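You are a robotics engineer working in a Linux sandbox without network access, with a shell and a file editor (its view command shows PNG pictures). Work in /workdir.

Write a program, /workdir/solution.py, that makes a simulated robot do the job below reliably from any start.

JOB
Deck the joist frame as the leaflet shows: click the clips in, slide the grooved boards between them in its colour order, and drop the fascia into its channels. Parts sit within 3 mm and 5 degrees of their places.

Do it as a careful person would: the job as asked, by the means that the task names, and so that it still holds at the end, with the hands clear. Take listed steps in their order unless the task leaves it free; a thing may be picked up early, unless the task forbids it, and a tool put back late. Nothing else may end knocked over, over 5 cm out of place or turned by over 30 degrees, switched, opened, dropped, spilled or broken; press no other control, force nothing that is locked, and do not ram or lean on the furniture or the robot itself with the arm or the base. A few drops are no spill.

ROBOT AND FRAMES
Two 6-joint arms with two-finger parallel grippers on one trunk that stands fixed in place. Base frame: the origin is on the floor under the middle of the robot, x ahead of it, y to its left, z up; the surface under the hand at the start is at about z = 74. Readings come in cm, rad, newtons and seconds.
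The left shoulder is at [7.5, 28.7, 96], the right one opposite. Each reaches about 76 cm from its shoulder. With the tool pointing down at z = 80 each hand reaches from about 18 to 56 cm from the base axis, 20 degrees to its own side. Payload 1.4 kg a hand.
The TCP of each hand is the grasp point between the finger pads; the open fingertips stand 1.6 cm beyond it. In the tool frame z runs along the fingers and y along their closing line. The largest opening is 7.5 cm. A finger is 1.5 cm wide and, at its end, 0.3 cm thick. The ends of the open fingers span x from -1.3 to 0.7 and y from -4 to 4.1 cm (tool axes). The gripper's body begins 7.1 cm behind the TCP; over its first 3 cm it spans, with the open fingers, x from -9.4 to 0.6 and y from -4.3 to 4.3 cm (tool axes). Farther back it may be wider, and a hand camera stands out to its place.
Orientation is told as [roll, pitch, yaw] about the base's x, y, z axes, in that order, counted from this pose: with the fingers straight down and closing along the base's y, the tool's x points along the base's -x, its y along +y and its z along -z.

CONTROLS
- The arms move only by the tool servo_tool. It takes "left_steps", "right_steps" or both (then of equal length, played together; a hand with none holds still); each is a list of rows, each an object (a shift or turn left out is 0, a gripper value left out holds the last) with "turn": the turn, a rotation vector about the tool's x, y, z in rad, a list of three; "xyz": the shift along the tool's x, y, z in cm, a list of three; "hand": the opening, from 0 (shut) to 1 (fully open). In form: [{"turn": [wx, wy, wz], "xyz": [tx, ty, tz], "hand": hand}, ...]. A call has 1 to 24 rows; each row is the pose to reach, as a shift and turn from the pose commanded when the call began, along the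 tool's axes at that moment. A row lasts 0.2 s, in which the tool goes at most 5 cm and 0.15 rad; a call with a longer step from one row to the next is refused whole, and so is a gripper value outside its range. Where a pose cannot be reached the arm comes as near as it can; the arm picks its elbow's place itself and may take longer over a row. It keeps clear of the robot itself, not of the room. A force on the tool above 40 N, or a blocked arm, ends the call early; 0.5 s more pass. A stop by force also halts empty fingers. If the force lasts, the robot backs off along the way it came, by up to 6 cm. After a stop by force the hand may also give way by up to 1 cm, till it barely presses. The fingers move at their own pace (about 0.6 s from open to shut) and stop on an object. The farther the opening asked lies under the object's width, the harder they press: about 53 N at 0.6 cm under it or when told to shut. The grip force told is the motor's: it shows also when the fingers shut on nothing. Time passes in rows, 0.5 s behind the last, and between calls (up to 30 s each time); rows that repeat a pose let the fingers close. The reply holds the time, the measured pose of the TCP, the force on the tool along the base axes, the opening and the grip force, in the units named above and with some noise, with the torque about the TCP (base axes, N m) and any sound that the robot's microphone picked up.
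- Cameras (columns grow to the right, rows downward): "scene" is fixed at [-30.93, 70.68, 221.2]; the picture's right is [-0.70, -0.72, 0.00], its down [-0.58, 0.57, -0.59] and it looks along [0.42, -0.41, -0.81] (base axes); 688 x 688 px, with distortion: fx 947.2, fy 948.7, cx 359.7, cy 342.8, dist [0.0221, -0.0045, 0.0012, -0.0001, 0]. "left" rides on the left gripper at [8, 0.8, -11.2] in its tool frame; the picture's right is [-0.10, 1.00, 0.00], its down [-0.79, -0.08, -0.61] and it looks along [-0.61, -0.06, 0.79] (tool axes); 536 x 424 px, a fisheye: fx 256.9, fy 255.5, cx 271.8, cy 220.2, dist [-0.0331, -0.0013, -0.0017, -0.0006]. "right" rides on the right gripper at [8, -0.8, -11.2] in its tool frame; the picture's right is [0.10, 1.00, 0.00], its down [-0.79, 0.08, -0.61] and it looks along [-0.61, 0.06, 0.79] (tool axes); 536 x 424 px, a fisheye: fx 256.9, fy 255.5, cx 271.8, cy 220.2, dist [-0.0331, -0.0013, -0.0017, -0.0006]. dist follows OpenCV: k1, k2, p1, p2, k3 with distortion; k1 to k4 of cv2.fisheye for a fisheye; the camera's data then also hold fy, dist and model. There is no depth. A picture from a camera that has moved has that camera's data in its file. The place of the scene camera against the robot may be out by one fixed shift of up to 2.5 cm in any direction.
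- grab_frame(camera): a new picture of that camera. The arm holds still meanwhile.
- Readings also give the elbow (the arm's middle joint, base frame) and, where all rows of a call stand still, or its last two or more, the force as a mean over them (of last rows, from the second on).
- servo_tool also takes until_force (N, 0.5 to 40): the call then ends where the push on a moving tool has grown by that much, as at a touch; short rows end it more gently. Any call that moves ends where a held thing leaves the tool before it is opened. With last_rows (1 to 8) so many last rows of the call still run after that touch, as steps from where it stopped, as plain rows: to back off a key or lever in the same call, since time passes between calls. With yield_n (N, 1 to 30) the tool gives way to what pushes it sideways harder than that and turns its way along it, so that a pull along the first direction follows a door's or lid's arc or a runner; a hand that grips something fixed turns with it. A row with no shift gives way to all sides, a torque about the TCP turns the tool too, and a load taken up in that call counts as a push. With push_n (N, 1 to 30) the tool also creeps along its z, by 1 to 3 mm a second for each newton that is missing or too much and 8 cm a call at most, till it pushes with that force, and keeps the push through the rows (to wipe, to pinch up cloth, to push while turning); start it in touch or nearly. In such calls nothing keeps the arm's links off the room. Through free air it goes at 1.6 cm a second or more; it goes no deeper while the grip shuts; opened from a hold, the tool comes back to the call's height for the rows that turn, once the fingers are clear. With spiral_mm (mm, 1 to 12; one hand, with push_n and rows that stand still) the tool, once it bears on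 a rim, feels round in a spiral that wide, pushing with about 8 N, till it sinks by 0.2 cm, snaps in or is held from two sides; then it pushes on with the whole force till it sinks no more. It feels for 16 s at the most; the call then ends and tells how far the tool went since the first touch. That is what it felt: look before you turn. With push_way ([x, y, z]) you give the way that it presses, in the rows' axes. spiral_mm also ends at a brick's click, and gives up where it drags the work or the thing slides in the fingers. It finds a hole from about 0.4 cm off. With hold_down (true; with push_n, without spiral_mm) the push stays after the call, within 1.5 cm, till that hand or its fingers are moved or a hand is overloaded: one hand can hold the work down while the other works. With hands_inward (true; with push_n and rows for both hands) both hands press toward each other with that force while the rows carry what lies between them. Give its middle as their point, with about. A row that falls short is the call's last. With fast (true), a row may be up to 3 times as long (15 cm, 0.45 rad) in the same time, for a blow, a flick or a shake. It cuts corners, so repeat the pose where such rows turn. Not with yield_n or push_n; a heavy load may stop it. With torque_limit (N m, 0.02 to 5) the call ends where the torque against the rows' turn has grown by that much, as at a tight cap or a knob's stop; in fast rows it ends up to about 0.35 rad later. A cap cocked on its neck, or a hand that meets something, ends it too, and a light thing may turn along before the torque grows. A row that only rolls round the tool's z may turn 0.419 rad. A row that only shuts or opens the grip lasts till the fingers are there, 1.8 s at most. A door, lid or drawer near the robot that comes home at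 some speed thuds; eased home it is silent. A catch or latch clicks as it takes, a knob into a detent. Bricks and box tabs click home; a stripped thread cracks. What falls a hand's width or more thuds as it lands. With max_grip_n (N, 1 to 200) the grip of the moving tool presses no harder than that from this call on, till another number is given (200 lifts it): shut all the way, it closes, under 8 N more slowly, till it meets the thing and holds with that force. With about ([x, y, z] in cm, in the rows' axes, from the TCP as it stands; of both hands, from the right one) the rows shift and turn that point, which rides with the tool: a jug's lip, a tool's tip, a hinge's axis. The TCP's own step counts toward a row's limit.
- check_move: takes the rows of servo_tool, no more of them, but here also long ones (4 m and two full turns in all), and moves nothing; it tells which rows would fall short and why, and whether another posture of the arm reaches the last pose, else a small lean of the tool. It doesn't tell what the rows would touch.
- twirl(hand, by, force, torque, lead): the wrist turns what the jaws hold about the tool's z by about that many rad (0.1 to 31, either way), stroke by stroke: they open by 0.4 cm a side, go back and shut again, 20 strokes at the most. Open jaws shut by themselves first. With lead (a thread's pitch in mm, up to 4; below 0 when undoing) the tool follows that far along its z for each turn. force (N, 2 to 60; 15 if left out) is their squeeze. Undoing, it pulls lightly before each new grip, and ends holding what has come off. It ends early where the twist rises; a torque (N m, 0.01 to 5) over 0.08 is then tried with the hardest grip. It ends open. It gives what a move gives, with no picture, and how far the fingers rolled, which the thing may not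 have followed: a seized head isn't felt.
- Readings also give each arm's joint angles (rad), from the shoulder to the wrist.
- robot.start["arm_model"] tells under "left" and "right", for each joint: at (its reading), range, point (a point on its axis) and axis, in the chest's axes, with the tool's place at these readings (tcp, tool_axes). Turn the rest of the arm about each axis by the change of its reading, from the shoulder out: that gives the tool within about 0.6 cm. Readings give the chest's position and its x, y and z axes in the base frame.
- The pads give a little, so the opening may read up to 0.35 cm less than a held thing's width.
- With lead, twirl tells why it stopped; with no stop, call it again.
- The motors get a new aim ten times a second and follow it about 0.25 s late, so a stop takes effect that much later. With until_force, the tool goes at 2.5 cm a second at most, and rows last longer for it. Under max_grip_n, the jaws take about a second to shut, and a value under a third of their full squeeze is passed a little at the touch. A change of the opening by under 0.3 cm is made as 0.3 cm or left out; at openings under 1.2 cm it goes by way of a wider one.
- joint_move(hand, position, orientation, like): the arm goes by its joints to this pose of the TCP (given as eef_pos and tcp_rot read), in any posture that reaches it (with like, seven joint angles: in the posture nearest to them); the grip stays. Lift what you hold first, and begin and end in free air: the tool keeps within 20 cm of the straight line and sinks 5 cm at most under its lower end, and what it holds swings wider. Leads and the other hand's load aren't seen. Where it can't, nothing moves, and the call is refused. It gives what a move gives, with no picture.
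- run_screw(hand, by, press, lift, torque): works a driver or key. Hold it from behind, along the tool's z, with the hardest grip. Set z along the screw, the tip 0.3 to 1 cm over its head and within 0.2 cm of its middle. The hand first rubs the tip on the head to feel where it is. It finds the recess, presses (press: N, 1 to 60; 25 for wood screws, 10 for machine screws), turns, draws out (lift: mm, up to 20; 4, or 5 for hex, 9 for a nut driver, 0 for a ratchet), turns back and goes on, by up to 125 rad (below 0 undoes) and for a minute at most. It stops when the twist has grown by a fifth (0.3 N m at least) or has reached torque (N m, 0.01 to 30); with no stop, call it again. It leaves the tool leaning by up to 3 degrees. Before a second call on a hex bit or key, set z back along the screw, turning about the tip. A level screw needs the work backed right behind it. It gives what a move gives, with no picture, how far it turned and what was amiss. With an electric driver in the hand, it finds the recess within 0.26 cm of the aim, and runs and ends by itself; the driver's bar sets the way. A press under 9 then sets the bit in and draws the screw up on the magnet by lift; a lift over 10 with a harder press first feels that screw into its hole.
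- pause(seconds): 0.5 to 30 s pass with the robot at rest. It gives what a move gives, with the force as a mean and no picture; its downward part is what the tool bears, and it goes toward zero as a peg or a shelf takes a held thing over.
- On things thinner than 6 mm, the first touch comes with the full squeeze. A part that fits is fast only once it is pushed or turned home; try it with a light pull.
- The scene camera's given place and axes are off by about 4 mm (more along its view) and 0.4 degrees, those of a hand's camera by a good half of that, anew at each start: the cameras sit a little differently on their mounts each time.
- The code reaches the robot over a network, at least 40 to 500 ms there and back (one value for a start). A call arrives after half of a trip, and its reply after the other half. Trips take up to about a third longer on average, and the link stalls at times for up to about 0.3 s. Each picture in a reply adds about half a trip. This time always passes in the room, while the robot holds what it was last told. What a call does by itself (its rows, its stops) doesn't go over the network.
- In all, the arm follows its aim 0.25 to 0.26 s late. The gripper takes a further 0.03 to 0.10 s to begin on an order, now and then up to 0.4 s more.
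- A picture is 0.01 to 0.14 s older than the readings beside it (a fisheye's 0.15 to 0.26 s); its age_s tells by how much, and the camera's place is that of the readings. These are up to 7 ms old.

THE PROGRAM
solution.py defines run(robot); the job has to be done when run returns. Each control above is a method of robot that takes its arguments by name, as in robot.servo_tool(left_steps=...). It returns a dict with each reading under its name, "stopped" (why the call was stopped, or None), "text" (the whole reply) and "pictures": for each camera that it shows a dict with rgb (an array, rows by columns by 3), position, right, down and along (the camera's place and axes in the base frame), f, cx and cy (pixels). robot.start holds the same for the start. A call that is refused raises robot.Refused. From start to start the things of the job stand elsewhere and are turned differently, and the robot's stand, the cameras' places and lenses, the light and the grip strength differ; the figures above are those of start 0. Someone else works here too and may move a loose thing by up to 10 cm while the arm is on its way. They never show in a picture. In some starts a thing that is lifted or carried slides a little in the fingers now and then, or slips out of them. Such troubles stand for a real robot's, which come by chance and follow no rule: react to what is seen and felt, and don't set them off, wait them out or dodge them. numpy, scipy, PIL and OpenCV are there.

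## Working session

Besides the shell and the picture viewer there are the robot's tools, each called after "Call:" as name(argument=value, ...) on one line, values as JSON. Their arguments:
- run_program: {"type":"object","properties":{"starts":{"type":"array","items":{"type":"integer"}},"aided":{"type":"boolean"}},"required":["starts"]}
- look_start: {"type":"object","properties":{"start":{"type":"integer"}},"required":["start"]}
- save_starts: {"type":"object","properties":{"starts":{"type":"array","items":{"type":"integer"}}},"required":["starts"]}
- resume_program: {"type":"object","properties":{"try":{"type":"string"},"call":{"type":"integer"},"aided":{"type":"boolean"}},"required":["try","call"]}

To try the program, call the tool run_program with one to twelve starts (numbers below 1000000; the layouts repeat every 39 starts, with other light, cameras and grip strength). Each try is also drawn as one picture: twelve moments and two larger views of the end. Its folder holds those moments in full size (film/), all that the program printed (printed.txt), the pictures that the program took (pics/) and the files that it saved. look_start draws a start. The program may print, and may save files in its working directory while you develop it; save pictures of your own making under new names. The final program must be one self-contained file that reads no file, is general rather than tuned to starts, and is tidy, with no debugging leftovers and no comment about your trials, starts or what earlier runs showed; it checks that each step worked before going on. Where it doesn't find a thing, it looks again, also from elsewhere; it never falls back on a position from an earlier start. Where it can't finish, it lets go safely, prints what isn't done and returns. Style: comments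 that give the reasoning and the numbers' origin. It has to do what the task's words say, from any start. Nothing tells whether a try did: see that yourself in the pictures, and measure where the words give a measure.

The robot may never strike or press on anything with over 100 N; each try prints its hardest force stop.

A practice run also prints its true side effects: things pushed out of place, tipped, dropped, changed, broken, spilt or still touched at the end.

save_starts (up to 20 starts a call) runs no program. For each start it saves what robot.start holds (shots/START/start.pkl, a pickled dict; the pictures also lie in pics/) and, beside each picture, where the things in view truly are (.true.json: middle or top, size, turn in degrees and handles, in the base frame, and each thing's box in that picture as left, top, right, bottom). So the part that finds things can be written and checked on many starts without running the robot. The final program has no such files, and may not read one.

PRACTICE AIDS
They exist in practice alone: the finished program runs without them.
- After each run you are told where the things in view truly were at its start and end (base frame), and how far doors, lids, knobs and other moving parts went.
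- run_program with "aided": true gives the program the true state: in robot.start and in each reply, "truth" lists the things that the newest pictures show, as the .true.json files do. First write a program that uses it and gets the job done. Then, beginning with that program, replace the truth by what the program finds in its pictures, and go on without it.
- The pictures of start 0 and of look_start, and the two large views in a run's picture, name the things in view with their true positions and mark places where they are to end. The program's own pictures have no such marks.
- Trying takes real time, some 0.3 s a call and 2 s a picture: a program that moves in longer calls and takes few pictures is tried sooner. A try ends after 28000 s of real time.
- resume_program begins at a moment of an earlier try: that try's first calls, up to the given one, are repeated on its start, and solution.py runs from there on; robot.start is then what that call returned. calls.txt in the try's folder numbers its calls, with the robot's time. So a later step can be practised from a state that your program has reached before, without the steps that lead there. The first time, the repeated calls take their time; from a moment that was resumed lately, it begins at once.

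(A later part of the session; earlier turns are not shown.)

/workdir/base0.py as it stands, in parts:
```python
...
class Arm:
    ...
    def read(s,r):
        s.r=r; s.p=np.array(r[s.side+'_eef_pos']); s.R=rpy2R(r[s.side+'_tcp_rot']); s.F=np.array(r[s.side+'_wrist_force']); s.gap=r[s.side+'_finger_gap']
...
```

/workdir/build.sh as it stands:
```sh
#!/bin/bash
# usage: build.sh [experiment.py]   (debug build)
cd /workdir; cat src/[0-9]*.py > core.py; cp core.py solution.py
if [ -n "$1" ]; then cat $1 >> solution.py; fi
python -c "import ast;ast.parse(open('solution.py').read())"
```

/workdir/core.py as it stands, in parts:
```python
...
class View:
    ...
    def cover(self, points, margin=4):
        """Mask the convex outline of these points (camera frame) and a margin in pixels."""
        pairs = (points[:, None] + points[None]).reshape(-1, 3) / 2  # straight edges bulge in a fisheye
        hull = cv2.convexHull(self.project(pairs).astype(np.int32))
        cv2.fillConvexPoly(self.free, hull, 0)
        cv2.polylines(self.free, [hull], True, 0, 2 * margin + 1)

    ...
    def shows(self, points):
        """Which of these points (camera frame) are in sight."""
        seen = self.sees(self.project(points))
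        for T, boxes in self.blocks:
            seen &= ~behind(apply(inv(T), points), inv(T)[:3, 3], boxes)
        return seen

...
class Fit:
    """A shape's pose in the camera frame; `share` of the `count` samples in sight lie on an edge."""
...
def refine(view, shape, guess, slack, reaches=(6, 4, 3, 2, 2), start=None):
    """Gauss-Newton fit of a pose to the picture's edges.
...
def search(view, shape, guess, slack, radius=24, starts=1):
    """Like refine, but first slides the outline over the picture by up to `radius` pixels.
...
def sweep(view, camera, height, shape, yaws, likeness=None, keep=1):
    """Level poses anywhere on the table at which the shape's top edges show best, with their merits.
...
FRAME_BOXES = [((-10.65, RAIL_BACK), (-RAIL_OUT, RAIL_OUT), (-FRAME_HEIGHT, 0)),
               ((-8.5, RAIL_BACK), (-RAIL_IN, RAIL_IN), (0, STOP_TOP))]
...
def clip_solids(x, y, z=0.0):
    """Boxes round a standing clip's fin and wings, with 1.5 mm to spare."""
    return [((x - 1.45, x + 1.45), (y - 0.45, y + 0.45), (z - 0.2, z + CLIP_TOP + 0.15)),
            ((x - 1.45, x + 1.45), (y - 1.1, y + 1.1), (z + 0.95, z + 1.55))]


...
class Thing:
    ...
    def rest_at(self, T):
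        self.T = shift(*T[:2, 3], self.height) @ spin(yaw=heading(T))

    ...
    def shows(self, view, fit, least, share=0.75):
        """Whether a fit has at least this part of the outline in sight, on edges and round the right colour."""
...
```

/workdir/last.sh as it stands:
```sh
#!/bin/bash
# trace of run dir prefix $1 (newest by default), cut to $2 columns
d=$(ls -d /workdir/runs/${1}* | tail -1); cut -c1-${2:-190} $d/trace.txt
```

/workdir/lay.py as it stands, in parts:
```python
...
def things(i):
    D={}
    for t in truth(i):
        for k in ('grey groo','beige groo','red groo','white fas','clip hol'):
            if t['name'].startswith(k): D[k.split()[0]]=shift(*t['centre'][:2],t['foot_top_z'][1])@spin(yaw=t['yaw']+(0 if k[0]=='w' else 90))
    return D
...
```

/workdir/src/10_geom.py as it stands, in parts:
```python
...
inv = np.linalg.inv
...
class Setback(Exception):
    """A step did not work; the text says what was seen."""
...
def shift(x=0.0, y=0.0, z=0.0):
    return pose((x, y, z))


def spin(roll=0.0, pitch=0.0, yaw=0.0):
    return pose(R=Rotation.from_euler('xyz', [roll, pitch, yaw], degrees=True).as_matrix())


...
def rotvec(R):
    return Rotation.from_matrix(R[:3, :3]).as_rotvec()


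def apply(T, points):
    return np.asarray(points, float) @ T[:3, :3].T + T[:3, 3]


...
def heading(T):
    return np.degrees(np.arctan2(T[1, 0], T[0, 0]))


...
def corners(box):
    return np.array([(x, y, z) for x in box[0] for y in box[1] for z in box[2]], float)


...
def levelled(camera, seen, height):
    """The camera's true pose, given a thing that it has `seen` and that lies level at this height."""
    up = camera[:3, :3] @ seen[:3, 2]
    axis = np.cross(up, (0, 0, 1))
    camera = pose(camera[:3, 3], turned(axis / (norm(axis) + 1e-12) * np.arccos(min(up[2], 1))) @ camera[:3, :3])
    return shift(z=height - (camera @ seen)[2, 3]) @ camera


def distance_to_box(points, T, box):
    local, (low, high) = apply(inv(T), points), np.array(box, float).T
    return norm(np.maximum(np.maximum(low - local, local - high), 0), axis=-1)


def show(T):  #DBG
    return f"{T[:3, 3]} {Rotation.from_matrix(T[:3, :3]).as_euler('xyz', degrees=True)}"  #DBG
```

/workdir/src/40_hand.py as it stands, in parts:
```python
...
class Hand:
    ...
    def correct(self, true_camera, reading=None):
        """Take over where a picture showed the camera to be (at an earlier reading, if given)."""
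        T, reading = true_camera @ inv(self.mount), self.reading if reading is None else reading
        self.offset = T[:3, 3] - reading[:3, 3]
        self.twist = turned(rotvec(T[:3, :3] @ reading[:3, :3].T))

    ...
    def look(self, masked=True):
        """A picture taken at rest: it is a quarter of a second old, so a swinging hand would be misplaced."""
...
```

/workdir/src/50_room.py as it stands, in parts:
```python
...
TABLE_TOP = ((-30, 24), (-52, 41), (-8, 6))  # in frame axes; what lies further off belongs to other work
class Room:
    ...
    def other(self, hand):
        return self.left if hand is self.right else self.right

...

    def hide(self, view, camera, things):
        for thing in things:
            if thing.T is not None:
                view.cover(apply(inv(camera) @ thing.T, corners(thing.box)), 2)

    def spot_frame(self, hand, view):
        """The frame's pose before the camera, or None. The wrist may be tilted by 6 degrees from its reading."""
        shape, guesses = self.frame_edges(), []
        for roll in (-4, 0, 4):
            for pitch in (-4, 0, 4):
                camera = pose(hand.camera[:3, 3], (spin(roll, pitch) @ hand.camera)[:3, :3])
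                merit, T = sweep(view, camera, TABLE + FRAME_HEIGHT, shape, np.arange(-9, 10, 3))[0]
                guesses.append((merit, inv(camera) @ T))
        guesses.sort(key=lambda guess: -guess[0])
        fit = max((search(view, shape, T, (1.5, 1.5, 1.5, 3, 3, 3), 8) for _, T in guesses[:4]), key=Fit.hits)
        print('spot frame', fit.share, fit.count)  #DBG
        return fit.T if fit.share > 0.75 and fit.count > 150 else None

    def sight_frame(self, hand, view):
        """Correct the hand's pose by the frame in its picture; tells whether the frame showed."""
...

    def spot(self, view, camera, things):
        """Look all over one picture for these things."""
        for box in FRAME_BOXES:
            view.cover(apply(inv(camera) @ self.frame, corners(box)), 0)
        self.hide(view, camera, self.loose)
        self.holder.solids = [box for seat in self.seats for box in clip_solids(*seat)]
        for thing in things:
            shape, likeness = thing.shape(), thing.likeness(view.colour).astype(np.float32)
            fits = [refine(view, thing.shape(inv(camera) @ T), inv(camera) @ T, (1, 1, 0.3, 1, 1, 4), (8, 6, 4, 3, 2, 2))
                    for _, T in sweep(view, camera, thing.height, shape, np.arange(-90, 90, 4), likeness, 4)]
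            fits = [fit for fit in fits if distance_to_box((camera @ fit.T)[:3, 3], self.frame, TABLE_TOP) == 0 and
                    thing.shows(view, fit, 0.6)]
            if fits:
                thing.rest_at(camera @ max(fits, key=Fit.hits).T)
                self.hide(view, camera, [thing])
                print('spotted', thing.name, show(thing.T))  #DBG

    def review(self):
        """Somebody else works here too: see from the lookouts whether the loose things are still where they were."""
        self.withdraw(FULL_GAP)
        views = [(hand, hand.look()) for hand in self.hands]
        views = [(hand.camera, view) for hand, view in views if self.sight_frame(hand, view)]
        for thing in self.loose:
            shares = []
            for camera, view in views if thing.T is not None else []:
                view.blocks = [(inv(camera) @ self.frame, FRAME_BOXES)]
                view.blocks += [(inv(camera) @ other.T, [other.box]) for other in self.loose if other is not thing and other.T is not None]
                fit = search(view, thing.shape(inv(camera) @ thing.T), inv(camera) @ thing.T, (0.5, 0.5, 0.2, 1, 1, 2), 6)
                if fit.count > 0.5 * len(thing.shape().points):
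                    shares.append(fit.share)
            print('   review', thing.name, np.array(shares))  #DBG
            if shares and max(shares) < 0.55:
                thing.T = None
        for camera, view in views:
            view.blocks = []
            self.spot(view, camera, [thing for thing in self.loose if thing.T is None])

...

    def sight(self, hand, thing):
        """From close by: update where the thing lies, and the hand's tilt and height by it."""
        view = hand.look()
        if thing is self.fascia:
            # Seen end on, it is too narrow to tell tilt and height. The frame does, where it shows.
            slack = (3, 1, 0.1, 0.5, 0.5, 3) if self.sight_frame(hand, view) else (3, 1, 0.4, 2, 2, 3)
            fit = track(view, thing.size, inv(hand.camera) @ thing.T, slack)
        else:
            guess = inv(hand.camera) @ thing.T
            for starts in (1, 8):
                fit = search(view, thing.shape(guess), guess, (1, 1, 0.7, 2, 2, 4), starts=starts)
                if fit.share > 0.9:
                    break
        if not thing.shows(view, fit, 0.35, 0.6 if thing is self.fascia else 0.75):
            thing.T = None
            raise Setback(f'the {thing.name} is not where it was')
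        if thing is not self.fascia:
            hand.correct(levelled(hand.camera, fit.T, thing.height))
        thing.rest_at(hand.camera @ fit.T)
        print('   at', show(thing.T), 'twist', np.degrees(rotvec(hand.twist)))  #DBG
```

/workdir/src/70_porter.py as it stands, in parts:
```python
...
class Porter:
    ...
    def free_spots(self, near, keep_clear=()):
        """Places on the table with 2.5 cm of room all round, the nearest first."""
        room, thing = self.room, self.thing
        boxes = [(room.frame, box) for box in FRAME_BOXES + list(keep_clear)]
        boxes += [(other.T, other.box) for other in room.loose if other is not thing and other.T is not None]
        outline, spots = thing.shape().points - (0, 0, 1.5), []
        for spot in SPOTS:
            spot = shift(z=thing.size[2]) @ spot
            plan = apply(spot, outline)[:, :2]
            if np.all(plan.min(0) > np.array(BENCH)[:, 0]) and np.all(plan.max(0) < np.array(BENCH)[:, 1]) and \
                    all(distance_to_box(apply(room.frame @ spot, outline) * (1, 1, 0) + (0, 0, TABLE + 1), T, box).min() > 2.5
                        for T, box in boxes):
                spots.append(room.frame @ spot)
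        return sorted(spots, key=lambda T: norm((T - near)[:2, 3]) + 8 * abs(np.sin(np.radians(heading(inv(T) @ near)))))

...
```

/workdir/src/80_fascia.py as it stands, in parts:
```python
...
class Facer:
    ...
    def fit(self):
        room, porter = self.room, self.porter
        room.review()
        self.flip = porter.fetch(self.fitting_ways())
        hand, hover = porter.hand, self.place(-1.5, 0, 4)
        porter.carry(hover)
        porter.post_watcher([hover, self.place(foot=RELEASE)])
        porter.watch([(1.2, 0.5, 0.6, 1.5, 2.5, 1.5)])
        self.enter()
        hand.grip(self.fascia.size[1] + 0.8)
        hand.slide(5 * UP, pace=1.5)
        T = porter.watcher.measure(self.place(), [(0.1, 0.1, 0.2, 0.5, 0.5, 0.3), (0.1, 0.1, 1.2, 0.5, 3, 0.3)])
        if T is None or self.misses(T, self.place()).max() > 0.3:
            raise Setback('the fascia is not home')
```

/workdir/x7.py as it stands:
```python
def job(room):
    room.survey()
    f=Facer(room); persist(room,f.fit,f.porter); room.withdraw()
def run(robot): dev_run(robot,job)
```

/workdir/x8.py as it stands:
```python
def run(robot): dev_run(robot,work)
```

View /workdir/v/a.png

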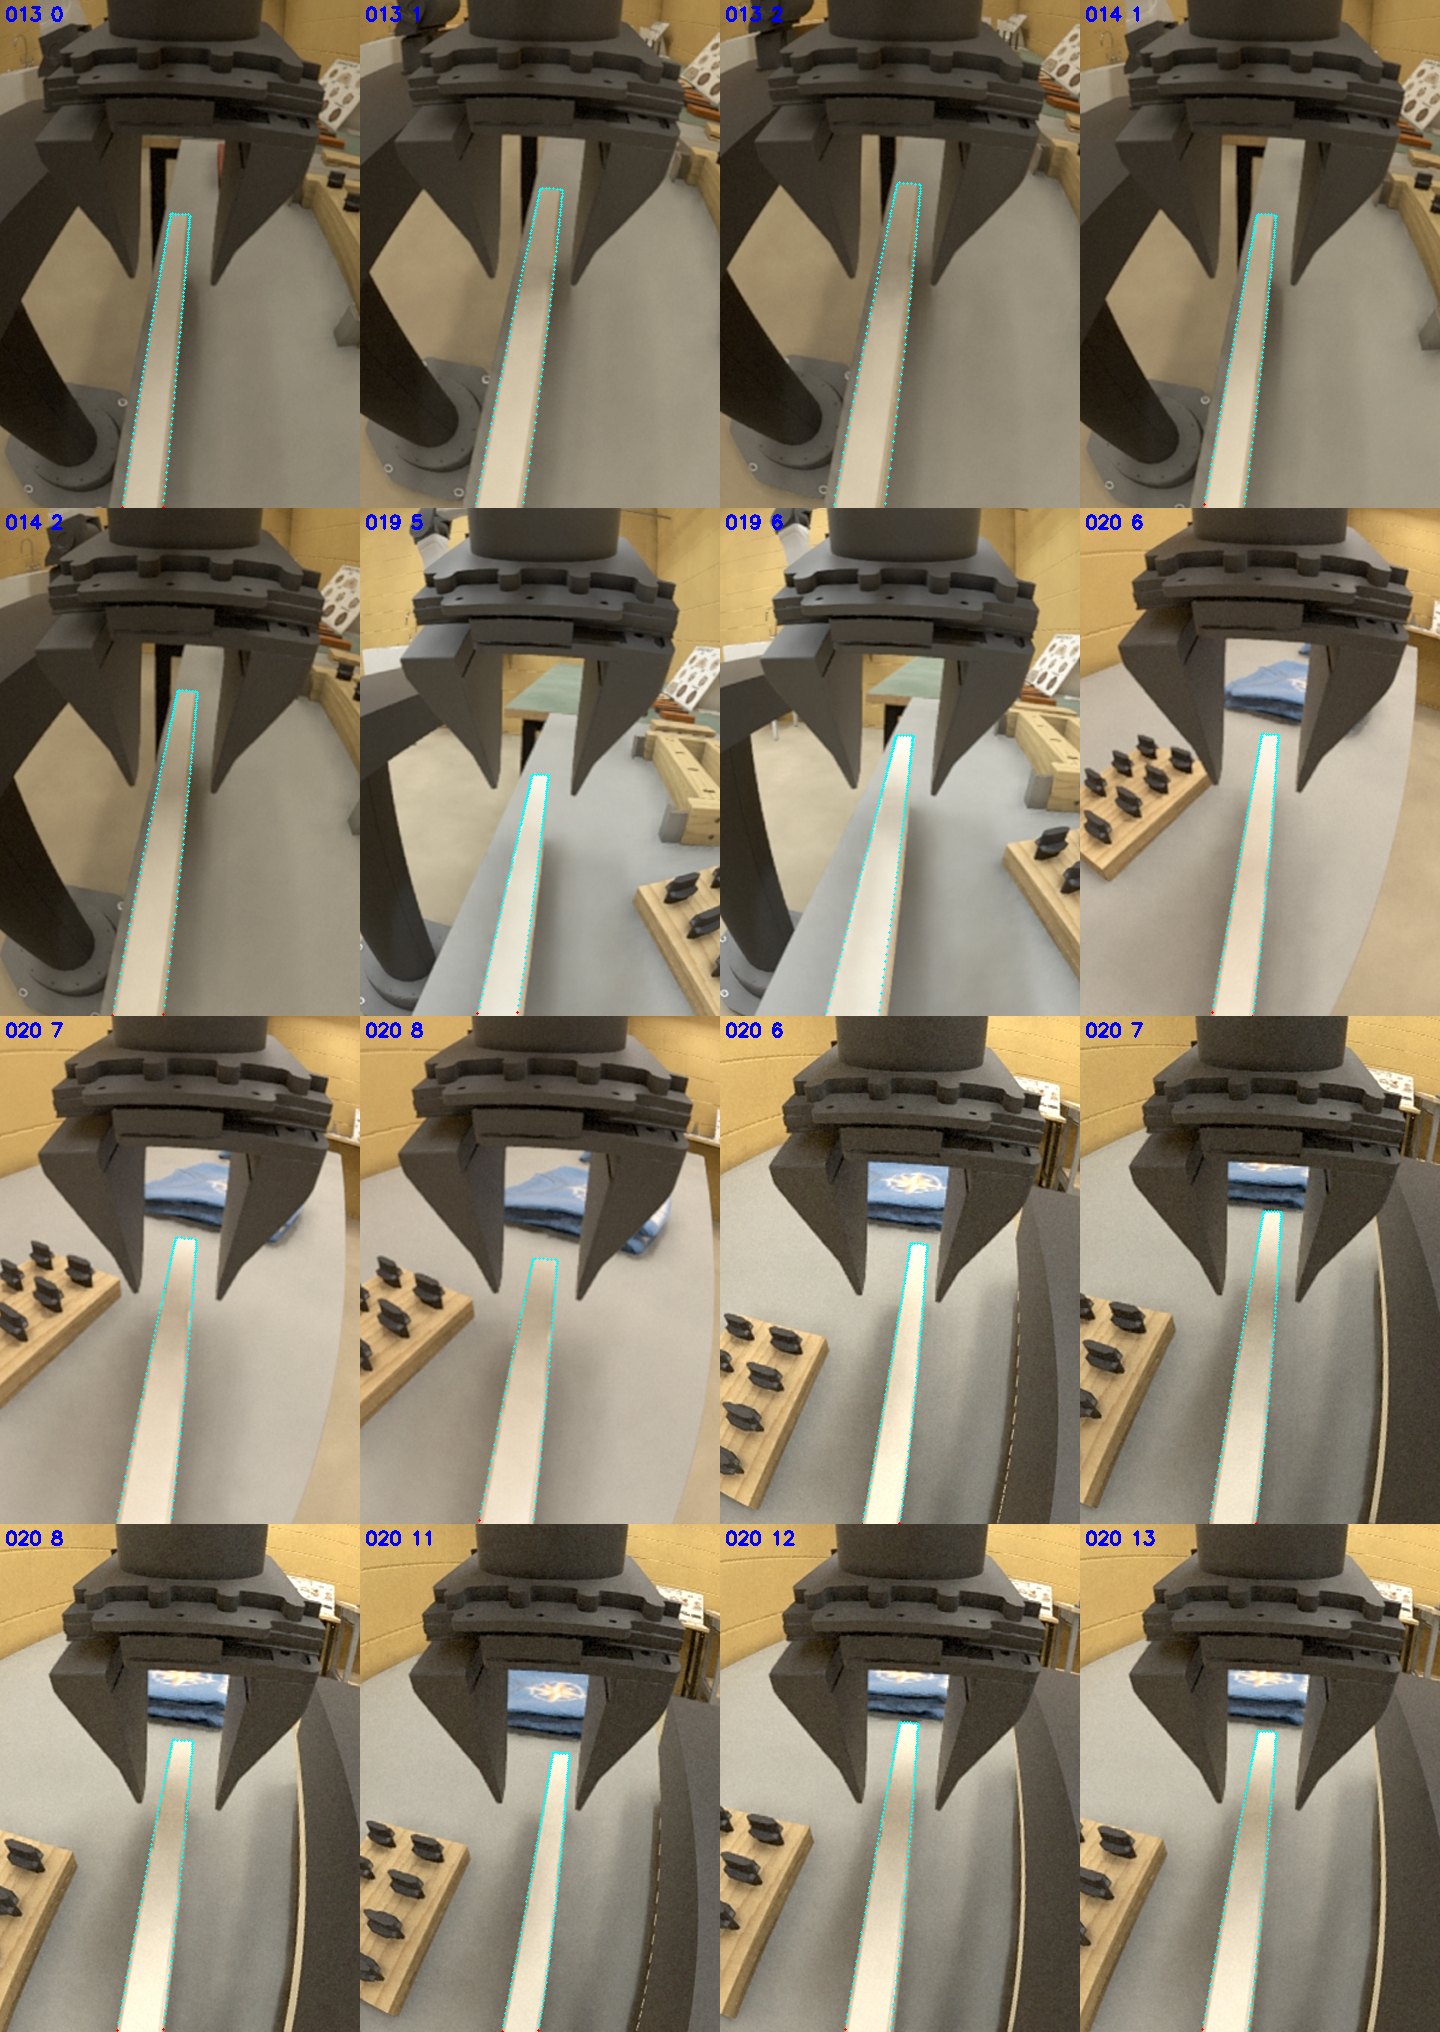

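```bash
cd /workdir && python - <<'EOF'
import re
p='src/50_room.py'; s=open(p).read()
a=s.index("    def hide(self"); b=s.index("    def spot_frame")
s=s[:a]+s[b:]
a=s.index("    def spot(self"); b=s.index("    def review(")
s=s[:a]+'''    def obstacles(self, thing):
        """Poses and boxes of the frame and the other loose things."""
        return [(self.frame, box) for box in FRAME_BOXES] + \\
               [(other.T, other.box) for other in self.loose if other is not thing and other.T is not None]

    def spot(self, view, camera, things):
        """Look all over one picture for these things."""
        self.holder.solids = [box for seat in self.seats for box in clip_solids(*seat)]
        free = view.free
        for thing in things:
            # What stands higher than its top hides it, and what is nearly as high could be taken for it.
            view.free = free.copy()
            for T, (x, y, (low, high)) in self.obstacles(thing):
                low = max(low, thing.height - 0.6 - T[2, 3])
                if low < high:
                    view.cover(apply(inv(camera) @ T, corners((x, y, (low, high)))), 1)
            shape, likeness = thing.shape(), thing.likeness(view.colour).astype(np.float32)
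            fits = [refine(view, thing.shape(inv(camera) @ T), inv(camera) @ T, (1, 1, 0.3, 1, 1, 4), (8, 6, 4, 3, 2, 2))
                    for _, T in sweep(view, camera, thing.height, shape, np.arange(-90, 90, 4), likeness, 4)]
            fits = [fit for fit in fits if distance_to_box((camera @ fit.T)[:3, 3], self.frame, TABLE_TOP) == 0 and
                    thing.shows(view, fit, 0.6)]
            if fits:
                thing.rest_at(camera @ max(fits, key=Fit.hits).T)
                print('spotted', thing.name, show(thing.T))  #DBG
        view.free = free

'''+s[b:]
s=s.replace('''                view.blocks = [(inv(camera) @ self.frame, FRAME_BOXES)]
                view.blocks += [(inv(camera) @ other.T, [other.box]) for other in self.loose if other is not thing and other.T is not None]
''','''                view.blocks = [(inv(camera) @ T, [box]) for T, box in self.obstacles(thing)]
''')
a=s.index("    def sight(self")
s=s[:a]+'''    def sight(self, hand, thing):
        """From close by: update where the thing lies, and the hand's tilt and height by it."""
        view, narrow = hand.look(), thing is self.fascia
        if narrow:
            self.sight_frame(hand, view)
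        guess = inv(hand.camera) @ thing.T
        for starts in (1, 8):
            fit = search(view, thing.shape(guess), guess, (1, 1, 0.7, 2, 2, 4), starts=starts)
            if fit.share > 0.85:
                break
        moved = inv(guess) @ fit.T
        if not thing.shows(view, fit, 0.35, 0.6 if narrow else 0.75) or (narrow and abs(moved[0, 3]) > 3):
            thing.T = None
            raise Setback(f'the {thing.name} is not where it was')
        if narrow:
            # Seen end on, it tells little but its heading and its place between the fingers.
            thing.T = thing.T @ shift(y=moved[1, 3]) @ spin(yaw=heading(moved))
        else:
            hand.correct(levelled(hand.camera, fit.T, thing.height))
            thing.rest_at(hand.camera @ fit.T)
        print('   at', show(thing.T), 'twist', np.degrees(rotvec(hand.twist)), 'moved', show(moved))  #DBG


'''
open(p,'w').write(s)
p='src/70_porter.py'; s=open(p).read()
s=s.replace('''        boxes = [(room.frame, box) for box in FRAME_BOXES + list(keep_clear)]
        boxes += [(other.T, other.box) for other in room.loose if other is not thing and other.T is not None]
''','''        boxes = room.obstacles(thing) + [(room.frame, box) for box in keep_clear]
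''')
open(p,'w').write(s)
EOF
./build.sh x7.py; grep -n "hide(" src/*
```

```text
(no output)
```

Call:
run_program(starts=[3,11], aided=true)

```text
start 3: the program ran to its end; ended at 62 s after 37 calls; force stops 0; side effects: none; picture: runs/021_start3/film.png
truly, at the start (base frame, cm): grey grooved board middle [47.0, 27.7, 75.2], turned -82.0 degrees; beige grooved board middle [51.9, 38.5, 75.2], turned -93.0 degrees; red grooved board middle [25.1, 28.2, 75.2], turned -22.0 degrees; white fascia board middle [23.6, -23.0, 77.7], turned -80.0 degrees; black deck clip middle [33.1, -13.5, 76.6], turned -86.0 degrees; black deck clip middle [33.3, -17.2, 76.6], turned -86.0 degrees; black deck clip middle [33.6, -21.0, 76.6], turned -86.0 degrees; black deck clip middle [33.9, -24.8, 76.6], turned -86.0 degrees; black deck clip middle [38.1, -13.1, 76.6], turned -86.0 degrees; black deck clip middle [38.3, -16.9, 76.6], turned -86.0 degrees; black deck clip middle [38.6, -20.7, 76.6], turned -86.0 degrees; black deck clip middle [38.9, -24.5, 76.6], turned -86.0 degrees; clip holder middle [36.0, -19.0, 75.0], turned -86.0 degrees; deck leaflet middle [67.2, -4.3, 87.3], turned -89.0 degrees
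truly, at the end (base frame, cm): grey grooved board middle [47.0, 27.7, 75.2], turned -82.0 degrees; beige grooved board middle [51.9, 38.5, 75.2], turned -93.0 degrees; red grooved board middle [25.1, 28.2, 75.2], turned -22.0 degrees; white fascia board middle [33.7, 5.0, 77.7], turned 90.0 degrees; black deck clip middle [33.1, -13.5, 76.6], turned -86.0 degrees; black deck clip middle [33.3, -17.2, 76.6], turned -86.0 degrees; black deck clip middle [33.6, -21.0, 76.6], turned -86.0 degrees; black deck clip middle [33.9, -24.8, 76.6], turned -86.0 degrees; black deck clip middle [38.1, -13.1, 76.6], turned -86.0 degrees; black deck clip middle [38.3, -16.9, 76.6], turned -86.0 degrees; black deck clip middle [38.6, -20.7, 76.6], turned -86.0 degrees; black deck clip middle [38.9, -24.5, 76.6], turned -86.0 degrees; clip holder middle [36.0, -19.0, 75.0], turned -86.0 degrees; orange border piece middle [37.2, 53.9, 75.1], turned -1.0 degrees; folded blue t-shirt middle [34.7, -60.2, 77.1], turned -89.0 degrees; folded blue t-shirt middle [35.0, -59.8, 75.0], turned -91.0 degrees
 15 pics 99s

start 11: the program ran to its end; ended at 95 s after 53 calls; force stops 0; side effects: none; picture: runs/021_start11/film.png
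truly, at the start (base frame, cm): grey grooved board middle [63.3, 19.1, 75.2], turned -89.0 degrees; beige grooved board middle [62.1, 28.2, 75.2], turned -77.0 degrees; red grooved board middle [40.1, 16.9, 75.2], turned 21.0 degrees; white fascia board middle [38.4, -32.1, 77.7], turned -67.0 degrees; black deck clip middle [51.4, -29.6, 76.6], turned -88.0 degrees; black deck clip middle [51.5, -33.4, 76.6], turned -88.0 degrees; black deck clip middle [51.6, -37.2, 76.6], turned -88.0 degrees; black deck clip middle [51.7, -41.0, 76.6], turned -88.0 degrees; black deck clip middle [56.4, -29.5, 76.6], turned -88.0 degrees; black deck clip middle [56.5, -33.3, 76.6], turned -88.0 degrees; black deck clip middle [56.6, -37.1, 76.6], turned -88.0 degrees; black deck clip middle [56.7, -40.9, 76.6], turned -88.0 degrees; folded blue t-shirt middle [49.8, -70.2, 77.1], turned -89.0 degrees; folded blue t-shirt middle [50.1, -69.8, 75.0], turned -91.0 degrees
truly, at the end (base frame, cm): grey grooved board middle [63.3, 19.1, 75.2], turned -89.0 degrees; beige grooved board middle [62.1, 28.2, 75.2], turned -77.0 degrees; red grooved board middle [40.1, 16.9, 75.2], turned 21.0 degrees; white fascia board middle [48.7, -5.0, 77.7], turned 90.0 degrees; black deck clip middle [51.4, -29.6, 76.6], turned -88.0 degrees; black deck clip middle [51.5, -33.4, 76.6], turned -88.0 degrees; black deck clip middle [51.6, -37.2, 76.6], turned -88.0 degrees; black deck clip middle [51.7, -41.0, 76.6], turned -88.0 degrees; black deck clip middle [56.4, -29.5, 76.6], turned -88.0 degrees; black deck clip middle [56.5, -33.3, 76.6], turned -88.0 degrees; black deck clip middle [56.6, -37.1, 76.6], turned -88.0 degrees; black deck clip middle [56.7, -40.9, 76.6], turned -88.0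 degrees; clip holder middle [54.0, -35.2, 75.0], turned -88.0 degrees; orange border piece middle [52.2, 43.9, 75.1], turned -1.0 degrees; brown border piece middle [52.2, 50.5, 75.1], turned 1.0 degrees
 22 pics 144s
```

```bash
cd /workdir && ./last.sh 021_start11 200 | sed -n '/FETCH/,$p'; ./last.sh 021_start3 200 | sed -n '/FETCH/,$p' | grep -v "^   [lr] t="
```

```text
FETCH fascia right 4 (0.5, 0) (np.float64(1.1788292826348128), 0)
   r t=17.5 n=16 at [ 38.51 -31.82  87.35] lag [-0.13  0.07  0.15] F [-0.9  0.2  0.3] gap 3.6/0  
   pic 6 right
   frame 0.94/16 offset [-0.01  0.3   0.3 ] twist [ 1.6  -2.33  0.3 ]
   fascia 0.99/150 like 0.90
   at [ 38.41 -31.97  81.5 ] [  0.     0.   -66.48] twist [ 1.6  -2.33  0.3 ] moved [ 1.94 -0.24 -0.68] [-0.26  2.36  0.08]
   r t=19.6 n=5 at [ 38.58 -32.03  84.27] lag [0.04 0.02 0.21] F [0.  1.2 0.7] gap 3.6/0  
   r t=20.7 n=2 at [ 38.4  -32.01  84.12] lag [ 0.02 -0.01  0.13] F [ 0.6 -0.1  0.4] gap 3.6/0  
   pic 7 right
   frame 0.00/0 offset [-0.01  0.3   0.3 ] twist [ 1.6  -2.33  0.3 ]
   fascia 0.85/151 like 0.81
   at [ 38.39 -31.98  81.5 ] [  0.     0.   -66.46] twist [ 1.6  -2.33  0.3 ] moved [ 1.65 -0.03 -0.39] [-0.09  1.66  0.01]
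   r t=22.9 n=5 at [ 38.45 -31.98  81.24] lag [ 0.07 -0.    0.16] F [-0.3  0.4  0.5] gap 3.6/0  
  grasp off [0.01 0.06 0.04] [0.04 0.   0.03]
   r t=24.5 n=3 at [ 38.4  -31.98  81.17] lag [ 0.02 -0.    0.09] F [ 0.7 -0.4  0.3] gap 1.56/51  
   r t=26.1 n=4 at [ 37.93 -32.02  83.41] lag [-0.45 -0.04 -0.67] F [ 0.   0.2 -2.5] gap 1.56/51  
   r t=30.7 n=19 at [ 42.58 -18.01  91.36] lag [-0.31 -0.29 -0.38] F [ 2.1  0.  -1.2] gap 1.56/51  
   r t=35.0 n=18 at [47.24 -5.12 90.02] lag [-0.13 -0.33 -0.22] F [ 0.1  0.3 -2.3] gap 1.56/51  
POST 0.170 apart 7.4 [-10.  19.  17.] lean 20 yaw 0
   l t=40.7 n=10 at [48.15 14.26 96.18] lag [-0.15  0.08  0.18] F [-2.   0.9 -0.8] gap 1.54/0  
   pic 8 left
   frame 1.00/201 offset [ 0.07 -0.3   0.38] twist [-2.48 -2.96 -2.02]
   watch 0.93/149 off [0.02 0.38 0.38] [-0.79  1.64 -1.16]
   r t=43.0 n=4 at [48.58 -4.78 87.63] lag [-0.39 -0.32 -0.44] F [-2.2  0.  -2.2] gap 1.56/51  
   r t=44.2 n=2 at [49.01 -4.71 87.67] lag [-0.22 -0.23 -0.63] F [-3.5 -0.7 -2.7] gap 1.56/51  
   pic 9 left
   frame 1.00/145 offset [ 0.11 -0.36  0.34] twist [-2.4  -3.05 -1.99]
   watch 0.91/191 off [-0.09 -0.19 -0.43] [ 0.52 -0.73  0.52]
  fascia [-9.47  0.09  1.39] [0.83 0.26 0.76] miss [ 0.5   0.1  -0.18  0.16  0.09  0.18]
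   r t=46.0 n=2 at [48.69 -4.77 87.78] lag [-0.18 -0.3  -1.13] F [ 1.1  0.8 -2. ] gap 1.56/51  
   r t=47.1 n=2 at [48.62 -4.6  88.41] lag [-0.21 -0.2  -1.  ] F [ 8.6  3.4 -0.5] gap 1.56/51  
   pic 10 left
   frame 1.00/159 offset [ 0.07 -0.38  0.35] twist [-2.35 -3.12 -1.97]
   watch 0.94/190 off [-0.24 -0.13 -0.1 ] [ 0.28 -0.15 -0.17]
  fascia [-9.71 -0.05  2.03] [ 0.67  0.03 -0.32] miss [ 0.02 -0.05 -0.15  0.16 -0.05  0.15]
   r t=49.7 n=6 at [48.6  -4.6  87.43] lag [-0.24 -0.25 -0.65] F [ 1.1  1.1 -1.3] gap 1.56/51  
   pic 11 left
   frame 1.00/145 offset [ 0.02 -0.41  0.33] twist [-2.34 -3.24 -1.93]
   watch 0.95/191 off [ 0.02 -0.   -0.01] [-0.12 -0.07 -0.03]
   r t=52.3 n=6 at [48.56 -4.6  86.3 ] lag [-0.28 -0.27 -0.45] F [-1.9 -1.3 -2.4] gap 1.56/51  
   pic 12 left
   frame 0.99/142 offset [-0.03 -0.42  0.32] twist [-2.32 -3.36 -1.93]
   watch 0.95/188 off [-0.04 -0.   -0.07] [-0.11  0.12  0.03]
  fascia [-9.7  -0.11 -0.16] [ 0.39 -0.42 -0.41] miss [-0.09 -0.11  0.25  0.09 -0.11  0.43]
   r t=58.6 n=24 at [49.15 -4.06 84.98] lag [-0.35  0.17  0.17] F [6.5 4.  0.5] gap 1.56/51  
   pic 13 left
   frame 0.97/128 offset [-0.02 -0.45  0.32] twist [-2.33 -3.35 -1.93]
   watch 0.96/183 off [0.12 0.12 0.01] [ 0.16 -0.35  0.23]
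  fascia [-9.26  0.7  -1.47] [ 1.54 -0.2  -0.12] miss [0.12 0.71 0.89 0.17 0.7  1.57]
   r t=62.1 n=10 at [48.71 -4.23 88.23] lag [-0.29 -0.   -1.05] F [-0.2 -0.7 -3. ] gap 1.56/51  
   pic 14 left
   frame 1.00/144 offset [ 0.05 -0.44  0.31] twist [-2.36 -3.28 -1.98]
   watch 0.91/193 off [-0.05 -0.1   0.06] [-0.04  0.15 -0.26]
   r t=64.0 n=2 at [48.62 -4.62 88.49] lag [-0.2  -0.12 -0.95] F [ 1.9  0.7 -2. ] gap 1.56/51  
   r t=65.1 n=2 at [48.51 -4.7  88.52] lag [-0.22 -0.31 -0.82] F [-0.5 -0.3 -2.2] gap 1.56/51  
   pic 15 left
   frame 1.00/163 offset [ 0.14 -0.42  0.29] twist [-2.43 -3.2  -2.09]
   watch 0.91/190 off [ 0.02 -0.05 -0.04] [ 0.04  0.25 -0.19]
  fascia [-9.76 -0.26  2.1 ] [-0.66 -0.1  -0.2 ] miss [-0.01 -0.26  0.15  0.08 -0.26 -0.15]
   r t=66.9 n=2 at [48.49 -4.49 88.58] lag [-0.22 -0.27 -0.67] F [ 0.6  1.  -1.8] gap 1.56/51  
   pic 16 left
   frame 1.00/161 offset [ 0.07 -0.45  0.3 ] twist [-2.37 -3.29 -2.03]
   watch 0.92/190 off [-0.01  0.02 -0.01] [ 0.03 -0.22  0.17]
  fascia [-9.81  0.06  2.14] [0.24 0.03 0.32] miss [ 0.06  0.06 -0.05 -0.08  0.06  0.05]
   r t=69.5 n=6 at [48.5  -4.43 87.11] lag [-0.32 -0.15 -0.7 ] F [-3.6 -1.6 -3.1] gap 1.56/51  
   pic 17 left
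   frame 1.00/141 offset [ 0.05 -0.46  0.29] twist [-2.38 -3.34 -2.  ]
   watch 0.92/188 off [-0.04  0.03  0.03] [-0.03  0.26  0.04]
   r t=71.9 n=5 at [48.65 -4.48 86.49] lag [-0.27 -0.14 -0.32] F [ 0.5  0.5 -0.1] gap 1.56/51  
   pic 18 left
   frame 0.99/140 offset [ 0.04 -0.45  0.29] twist [-2.41 -3.36 -2.02]
   watch 0.88/186 off [0.19 0.07 0.43] [ 1.21 -0.73  0.37]
   r t=74.2 n=4 at [48.72 -4.72 85.61] lag [-0.34 -0.08 -0.39] F [ 0.1  0.2 -1.1] gap 1.56/51  
   pic 19 left
   frame 0.97/143 offset [ 0.03 -0.48  0.31] twist [-2.32 -3.36 -2.01]
   watch 0.95/185 off [ 0.02  0.04 -0.41] [-1.2   0.54 -0.16]
  fascia [-9.68  0.01 -0.78] [ 0.28 -0.37  0.55] miss [ 0.14  0.01 -0.35 -0.1   0.01 -0.22]
   r t=80.6 n=24 at [49.18 -4.78 84.01] lag [-0.51 -0.13 -0.67] F [ 6.4  2.6 -1.2] gap 1.56/51  
   pic 20 left
   frame 0.97/152 offset [ 0.01 -0.48  0.32] twist [-2.33 -3.38 -2.03]
   watch 0.85/184 off [-0.02  0.05 -0.01] [ 0.04 -0.04 -0.05]
  fascia [-9.37 -0.02 -2.39] [0.64 0.44 0.06] miss [ 0.04 -0.02  0.17  0.02 -0.02  0.45]
   r t=82.7 n=3 at [49.1  -4.75 83.62] lag [-0.39 -0.1  -0.75] F [ 1.1  0.5 -1.6] gap 1.56/51  
   r t=84.3 n=3 at [49.34 -4.68 83.98] lag [-0.15 -0.03 -0.39] F [1.4 1.  0.2] gap 2.35/0  
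   r t=86.4 n=7 at [49.35 -4.68 88.76] lag [-0.14 -0.03 -0.61] F [ 0.6 -0.7  0.1] gap 2.35/0  
   pic 21 left
   frame 1.00/207 offset [-0.01 -0.49  0.28] twist [-2.35 -3.48 -2.03]
   watch 0.84/213 off [-0.02  0.09 -0.03] [-1.37 -0.08  0.06]
  fascia [-9.31 -0.01 -5.02] [ 0.08 -1.37  0.05] miss [ 0.1  -0.01 -0.04  0.08 -0.01 -0.01]
   l t=89.8 n=10 at [ 31.21  26.95 101.94] lag [ 0.21 -0.05 -0.06] F [ 0.4 -0.7  0.5] gap 1.54/0  
   r t=94.6 n=20 at [ 31.15 -26.88 101.99] lag [ 0.15  0.12 -0.01] F [0.4 0.3 0.2] gap 2.35/0  
FETCH fascia right 3 (0.0, 0) (0.0, 0)
   pic 6 right
   frame 0.00/0 offset [ 0.03 -0.1  -0.37] twist [-3.82  2.28 -0.9 ]
   fascia 0.98/147 like 0.87
   at [ 23.14 -22.83  81.5 ] [  0.     0.   -81.51] twist [-3.82  2.28 -0.9 ] moved [ 0.88 -0.6  -0.84] [-0.27  2.94 -1.27]
   pic 7 right
   frame 0.00/0 offset [ 0.03 -0.1  -0.37] twist [-3.82  2.28 -0.9 ]
   fascia 0.83/151 like 0.70
   at [ 23.17 -22.82  81.5 ] [  0.     0.   -81.42] twist [-3.82  2.28 -0.9 ] moved [ 1.23  0.04 -0.63] [-0.22  3.57  0.09]
  grasp off [-0.    0.12  0.11] [-0.2  -0.01 -0.17]
POST 0.172 apart 4.1 [-14.  15.  21.] lean 35 yaw 0
   pic 8 left
   frame 0.96/105 offset [ 0.21 -0.33  0.88] twist [-1.42 -1.52  2.57]
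   watch 0.82/164 off [-1.6  -1.18 -0.05] [-2.99  2.35 -0.2 ]
   pic 9 left
   frame 0.96/94 offset [ 0.14 -0.45  0.78] twist [-1.3  -1.73  2.72]
   watch 0.90/170 off [-0.1  0.2 -0.2] [-1.91  0.5   0.54]
  fascia [-9.86  0.08  1.85] [-0.05 -1.71  0.73] miss [ 0.1   0.08  0.01 -0.23  0.08 -0.01]
   pic 10 left
   frame 0.96/94 offset [ 0.21 -0.46  0.78] twist [-1.3  -1.63  2.72]
   watch 0.97/177 off [0.16 0.12 0.05] [-0.21  0.02  0.35]
  fascia [-9.9   0.21  1.96] [ 0.04 -0.17  0.19] miss [-0.06  0.21 -0.01 -0.15  0.21  0.01]
   pic 11 left
   frame 0.97/96 offset [ 0.07 -0.44  0.7 ] twist [-1.33 -1.9   2.7 ]
   watch 0.96/177 off [-0.02  0.06  0.01] [-0.22 -0.12  0.11]
   pic 12 left
   frame 0.95/97 offset [-0.   -0.4   0.63] twist [-1.42 -2.07  2.67]
   watch 0.94/174 off [ 0.02  0.03 -0.02] [-0.38  0.07 -0.16]
  fascia [-9.62  0.04 -0.24] [-0.03 -0.71  0.16] miss [0.12 0.04 0.27 0.04 0.04 0.25]
   pic 13 left
   frame 0.97/106 offset [-0.18 -0.42  0.46] twist [-1.34 -2.52  2.62]
   watch 0.89/174 off [-0.06 -0.01 -0.21] [-0.02  0.15 -0.01]
  fascia [-9.27 -0.15 -2.86] [-0.38 -0.07  0.37] miss [ 0.21 -0.15 -0.08  0.04 -0.15 -0.25]
   pic 14 left
   frame 0.97/172 offset [-0.23 -0.16  0.38] twist [-1.77 -2.64  2.26]
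   watch 0.89/202 off [-0.1   0.04 -0.18] [-2.12  0.28  0.19]
  fascia [-9.16 -0.14 -5.17] [-0.28 -2.12  0.2 ] miss [ 0.28 -0.14 -0.11  0.19 -0.14 -0.23]
```

```bash
cd /workdir && sed -i 's/if T is None or self.misses(T, self.place()).max() > 0.3:/if T is None or np.any(self.misses(T, self.place()) > (0.6, 0.6, 0.4)):/' src/80_fascia.py && ./build.sh x8.py
```

```text
(no output)
```

Call:
run_program(starts=[3,11,21,15], aided=true)

```text
start 3: the program ran to its end; ended at 22 s after 11 calls; force stops 0; side effects: none; picture: runs/022_start3/film.png
truly, at the start (base frame, cm): grey grooved board middle [47.0, 27.7, 75.2], turned -82.0 degrees; beige grooved board middle [51.9, 38.5, 75.2], turned -93.0 degrees; red grooved board middle [25.1, 28.2, 75.2], turned -22.0 degrees; white fascia board middle [23.6, -23.0, 77.7], turned -80.0 degrees; black deck clip middle [33.1, -13.5, 76.6], turned -86.0 degrees; black deck clip middle [33.3, -17.2, 76.6], turned -86.0 degrees; black deck clip middle [33.6, -21.0, 76.6], turned -86.0 degrees; black deck clip middle [33.9, -24.8, 76.6], turned -86.0 degrees; black deck clip middle [38.1, -13.1, 76.6], turned -86.0 degrees; black deck clip middle [38.3, -16.9, 76.6], turned -86.0 degrees; black deck clip middle [38.6, -20.7, 76.6], turned -86.0 degrees; black deck clip middle [38.9, -24.5, 76.6], turned -86.0 degrees; clip holder middle [36.0, -19.0, 75.0], turned -86.0 degrees; deck leaflet middle [67.2, -4.3, 87.3], turned -89.0 degrees
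truly, at the end (base frame, cm): grey grooved board middle [47.0, 27.7, 75.2], turned -82.0 degrees; beige grooved board middle [51.9, 38.5, 75.2], turned -93.0 degrees; red grooved board middle [25.1, 28.2, 75.2], turned -22.0 degrees; white fascia board middle [23.6, -23.0, 77.7], turned -80.0 degrees; black deck clip middle [33.1, -13.5, 76.6], turned -86.0 degrees; black deck clip middle [33.3, -17.2, 76.6], turned -86.0 degrees; black deck clip middle [33.6, -21.0, 76.6], turned -86.0 degrees; black deck clip middle [33.9, -24.8, 76.6], turned -86.0 degrees; black deck clip middle [38.1, -13.1, 76.6], turned -86.0 degrees; black deck clip middle [38.3, -16.9, 76.6], turned -86.0 degrees; black deck clip middle [38.6, -20.7, 76.6], turned -86.0 degrees; black deck clip middle [38.9, -24.5, 76.6], turned -86.0 degrees; clip holder middle [36.0, -19.0, 75.0], turned -86.0 degrees; orange border piece middle [37.2, 53.9, 75.1], turned -1.0 degrees; folded blue t-shirt middle [34.7, -60.2, 77.1], turned -89.0 degrees; folded blue t-shirt middle [35.0, -59.8, 75.0], turned -91.0 degrees
! 12.9 4.6 the left arm was stopped on its way
! 14.6 4.6 the left arm was stopped on its way
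! 16.2 4.6 the left arm was stopped on its way
! 18.0 4.6 the left arm was stopped on its way
! ['the clips', 'the grey board', 'the beige board', 'the red board', 'the fascia']
 4 pics 29s

start 11: the program ran to its end; ended at 132 s after 74 calls; force stops 0; side effects: none; picture: runs/022_start11/film.png
truly, at the start (base frame, cm): grey grooved board middle [63.3, 19.1, 75.2], turned -89.0 degrees; beige grooved board middle [62.1, 28.2, 75.2], turned -77.0 degrees; red grooved board middle [40.1, 16.9, 75.2], turned 21.0 degrees; white fascia board middle [38.4, -32.1, 77.7], turned -67.0 degrees; black deck clip middle [51.4, -29.6, 76.6], turned -88.0 degrees; black deck clip middle [51.5, -33.4, 76.6], turned -88.0 degrees; black deck clip middle [51.6, -37.2, 76.6], turned -88.0 degrees; black deck clip middle [51.7, -41.0, 76.6], turned -88.0 degrees; black deck clip middle [56.4, -29.5, 76.6], turned -88.0 degrees; black deck clip middle [56.5, -33.3, 76.6], turned -88.0 degrees; black deck clip middle [56.6, -37.1, 76.6], turned -88.0 degrees; black deck clip middle [56.7, -40.9, 76.6], turned -88.0 degrees; folded blue t-shirt middle [49.8, -70.2, 77.1], turned -89.0 degrees; folded blue t-shirt middle [50.1, -69.8, 75.0], turned -91.0 degrees
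truly, at the end (base frame, cm): grey grooved board middle [63.3, 19.1, 75.2], turned -89.0 degrees; beige grooved board middle [62.1, 28.2, 75.2], turned -77.0 degrees; red grooved board middle [40.1, 16.9, 75.2], turned 21.0 degrees; white fascia board middle [38.4, -32.1, 77.7], turned -67.0 degrees; black deck clip middle [63.2, 4.6, 79.6], turned -90.0 degrees; black deck clip middle [51.4, -33.5, 76.6], turned -88.0 degrees; black deck clip middle [51.5, -37.2, 76.6], turned -88.0 degrees; black deck clip middle [51.6, -41.0, 76.6], turned -88.0 degrees; black deck clip middle [56.2, -29.5, 76.6], turned -88.0 degrees; black deck clip middle [56.3, -33.3, 76.6], turned -88.0 degrees; black deck clip middle [56.5, -37.1, 76.6], turned -88.0 degrees; black deck clip middle [56.6, -40.9, 76.6], turned -88.0 degrees; clip holder middle [53.9, -35.3, 75.0], turned -88.0 degrees; orange border piece middle [52.2, 43.9, 75.1], turned -1.0 degrees; brown border piece middle [52.2, 50.5, 75.1], turned 1.0 degrees; brown border piece middle [52.2, 57.1, 75.1], turned 1.0 degrees
! 84.7 90.5 the clip holder is not where it was
! 84.7 102.8 the clip holder is not where it was
! 84.7 115.1 the clip holder is not where it was
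! 84.7 127.5 the clip holder is not where it was
! ['the clips', 'the grey board', 'the beige board', 'the red board', 'the fascia']
 26 pics 158s

start 21: the program ran to its end; ended at 72 s after 45 calls; force stops 0; side effects: deck clip2 is still touched; picture: runs/022_start21/film.png
truly, at the start (base frame, cm): grey grooved board middle [56.7, 18.4, 75.2], turned -86.0 degrees; beige grooved board middle [61.2, 28.3, 75.2], turned -83.0 degrees; red grooved board middle [31.5, 12.5, 75.2], turned 18.0 degrees; white fascia board middle [34.9, -20.6, 77.7], turned -62.0 degrees; black deck clip middle [52.5, -29.8, 76.6], turned -116.0 degrees; black deck clip middle [50.8, -33.2, 76.6], turned -116.0 degrees; black deck clip middle [49.1, -36.6, 76.6], turned -116.0 degrees; black deck clip middle [47.4, -40.0, 76.6], turned -116.0 degrees; black deck clip middle [57.0, -32.0, 76.6], turned -116.0 degrees; black deck clip middle [55.3, -35.4, 76.6], turned -116.0 degrees; black deck clip middle [53.6, -38.8, 76.6], turned -116.0 degrees; black deck clip middle [51.9, -42.2, 76.6], turned -116.0 degrees; folded blue t-shirt middle [39.7, -70.2, 77.1], turned -89.0 degrees; folded blue t-shirt middle [40.0, -69.8, 75.0], turned -91.0 degrees; clip holder middle [52.2, -36.0, 75.0], turned -116.0 degrees
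truly, at the end (base frame, cm): grey grooved board middle [56.7, 18.4, 75.2], turned -86.0 degrees; beige grooved board middle [61.2, 28.3, 75.2], turned -83.0 degrees; red grooved board middle [31.5, 12.5, 75.2], turned 18.0 degrees; white fascia board middle [34.9, -20.6, 77.7], turned -62.0 degrees; black deck clip middle [52.5, -29.8, 76.6], turned -117.0 degrees; black deck clip middle [50.7, -33.1, 76.6], turned -117.0 degrees; black deck clip middle [31.1, -27.3, 99.1], turned -90.0 degrees; black deck clip middle [47.3, -39.9, 76.6], turned -117.0 degrees; black deck clip middle [56.9, -32.0, 76.6], turned -117.0 degrees; black deck clip middle [55.2, -35.4, 76.6], turned -117.0 degrees; black deck clip middle [53.5, -38.8, 76.6], turned -117.0 degrees; black deck clip middle [51.8, -42.1, 76.6], turned -117.0 degrees; orange border piece middle [42.2, 43.9, 75.1], turned -1.0 degrees; clip holder middle [52.1, -35.9, 75.0], turned -117.0 degrees; brown border piece middle [42.2, 50.5, 75.1], turned 1.0 degrees; orange border piece middle [58.2, 43.9, 75.1], turned -1.0 degrees
! 3.0 21.0 the clip holder is not where it was
! 3.0 35.2 the clip holder is not where it was
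! 3.0 50.6 the clip holder is not where it was
! 3.0 68.0 the clip holder is not where it was
! ['the clips', 'the grey board', 'the beige board', 'the red board', 'the fascia']
 19 pics 97s

start 15: the program ran to its end; ended at 563 s after 338 calls; force stops 0; side effects: none; picture: runs/022_start15/film.png
truly, at the start (base frame, cm): grey grooved board middle [52.3, 16.8, 75.2], turned -98.0 degrees; beige grooved board middle [52.1, 29.4, 75.2], turned -89.0 degrees; red grooved board middle [25.5, 16.5, 75.2], turned -30.0 degrees; white fascia board middle [20.8, -22.6, 77.7], turned -100.0 degrees; black deck clip middle [33.5, -28.6, 76.6], turned -63.0 degrees; black deck clip middle [35.3, -31.9, 76.6], turned -63.0 degrees; black deck clip middle [37.0, -35.3, 76.6], turned -63.0 degrees; black deck clip middle [38.7, -38.7, 76.6], turned -63.0 degrees; black deck clip middle [38.0, -26.3, 76.6], turned -63.0 degrees; black deck clip middle [39.7, -29.7, 76.6], turned -63.0 degrees; black deck clip middle [41.5, -33.1, 76.6], turned -63.0 degrees; black deck clip middle [43.2, -36.4, 76.6], turned -63.0 degrees; clip holder middle [38.4, -32.5, 75.0], turned -63.0 degrees; deck leaflet middle [66.4, -14.4, 87.3], turned -98.0 degrees; folded blue t-shirt middle [34.7, -70.2, 77.1], turned -89.0 degrees
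truly, at the end (base frame, cm): grey grooved board middle [43.2, 1.4, 80.2], turned -91.0 degrees; beige grooved board middle [43.2, -5.0, 80.2], turned -90.0 degrees; red grooved board middle [25.5, 16.5, 75.2], turned -30.0 degrees; white fascia board middle [22.2, -31.8, 77.7], turned -90.0 degrees; black deck clip middle [48.2, 4.6, 79.6], turned -90.0 degrees; black deck clip middle [48.2, -8.2, 79.6], turned -90.0 degrees; black deck clip middle [48.2, -14.6, 79.6], turned -90.0 degrees; black deck clip middle [38.2, 4.6, 79.6], turned -90.0 degrees; black deck clip middle [38.2, -1.8, 79.8], turned -90.0 degrees; black deck clip middle [38.2, -8.2, 79.8], turned -90.0 degrees; black deck clip middle [38.2, -14.6, 79.6], turned -90.0 degrees; clip holder middle [37.9, -32.5, 75.0], turned -63.0 degrees; orange border piece middle [37.2, 43.9, 75.1], turned -1.0 degrees; brown border piece middle [37.2, 50.5, 75.1], turned 1.0 degrees; orange border piece middle [53.2, 43.9, 75.1], turned -1.0 degrees; brown border piece middle [37.2, 57.1, 75.1], turned 1.0 degrees
! 443.1 388.9 the beige board does not enter the far clips
! 533.4 537.0 the right arm was stopped on its way
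! 533.4 544.4 the right arm was stopped on its way
! 533.4 551.8 the right arm was stopped on its way
! 533.4 559.2 the right arm was stopped on its way
! ['the red board', 'the fascia']
 100 pics 720s
```

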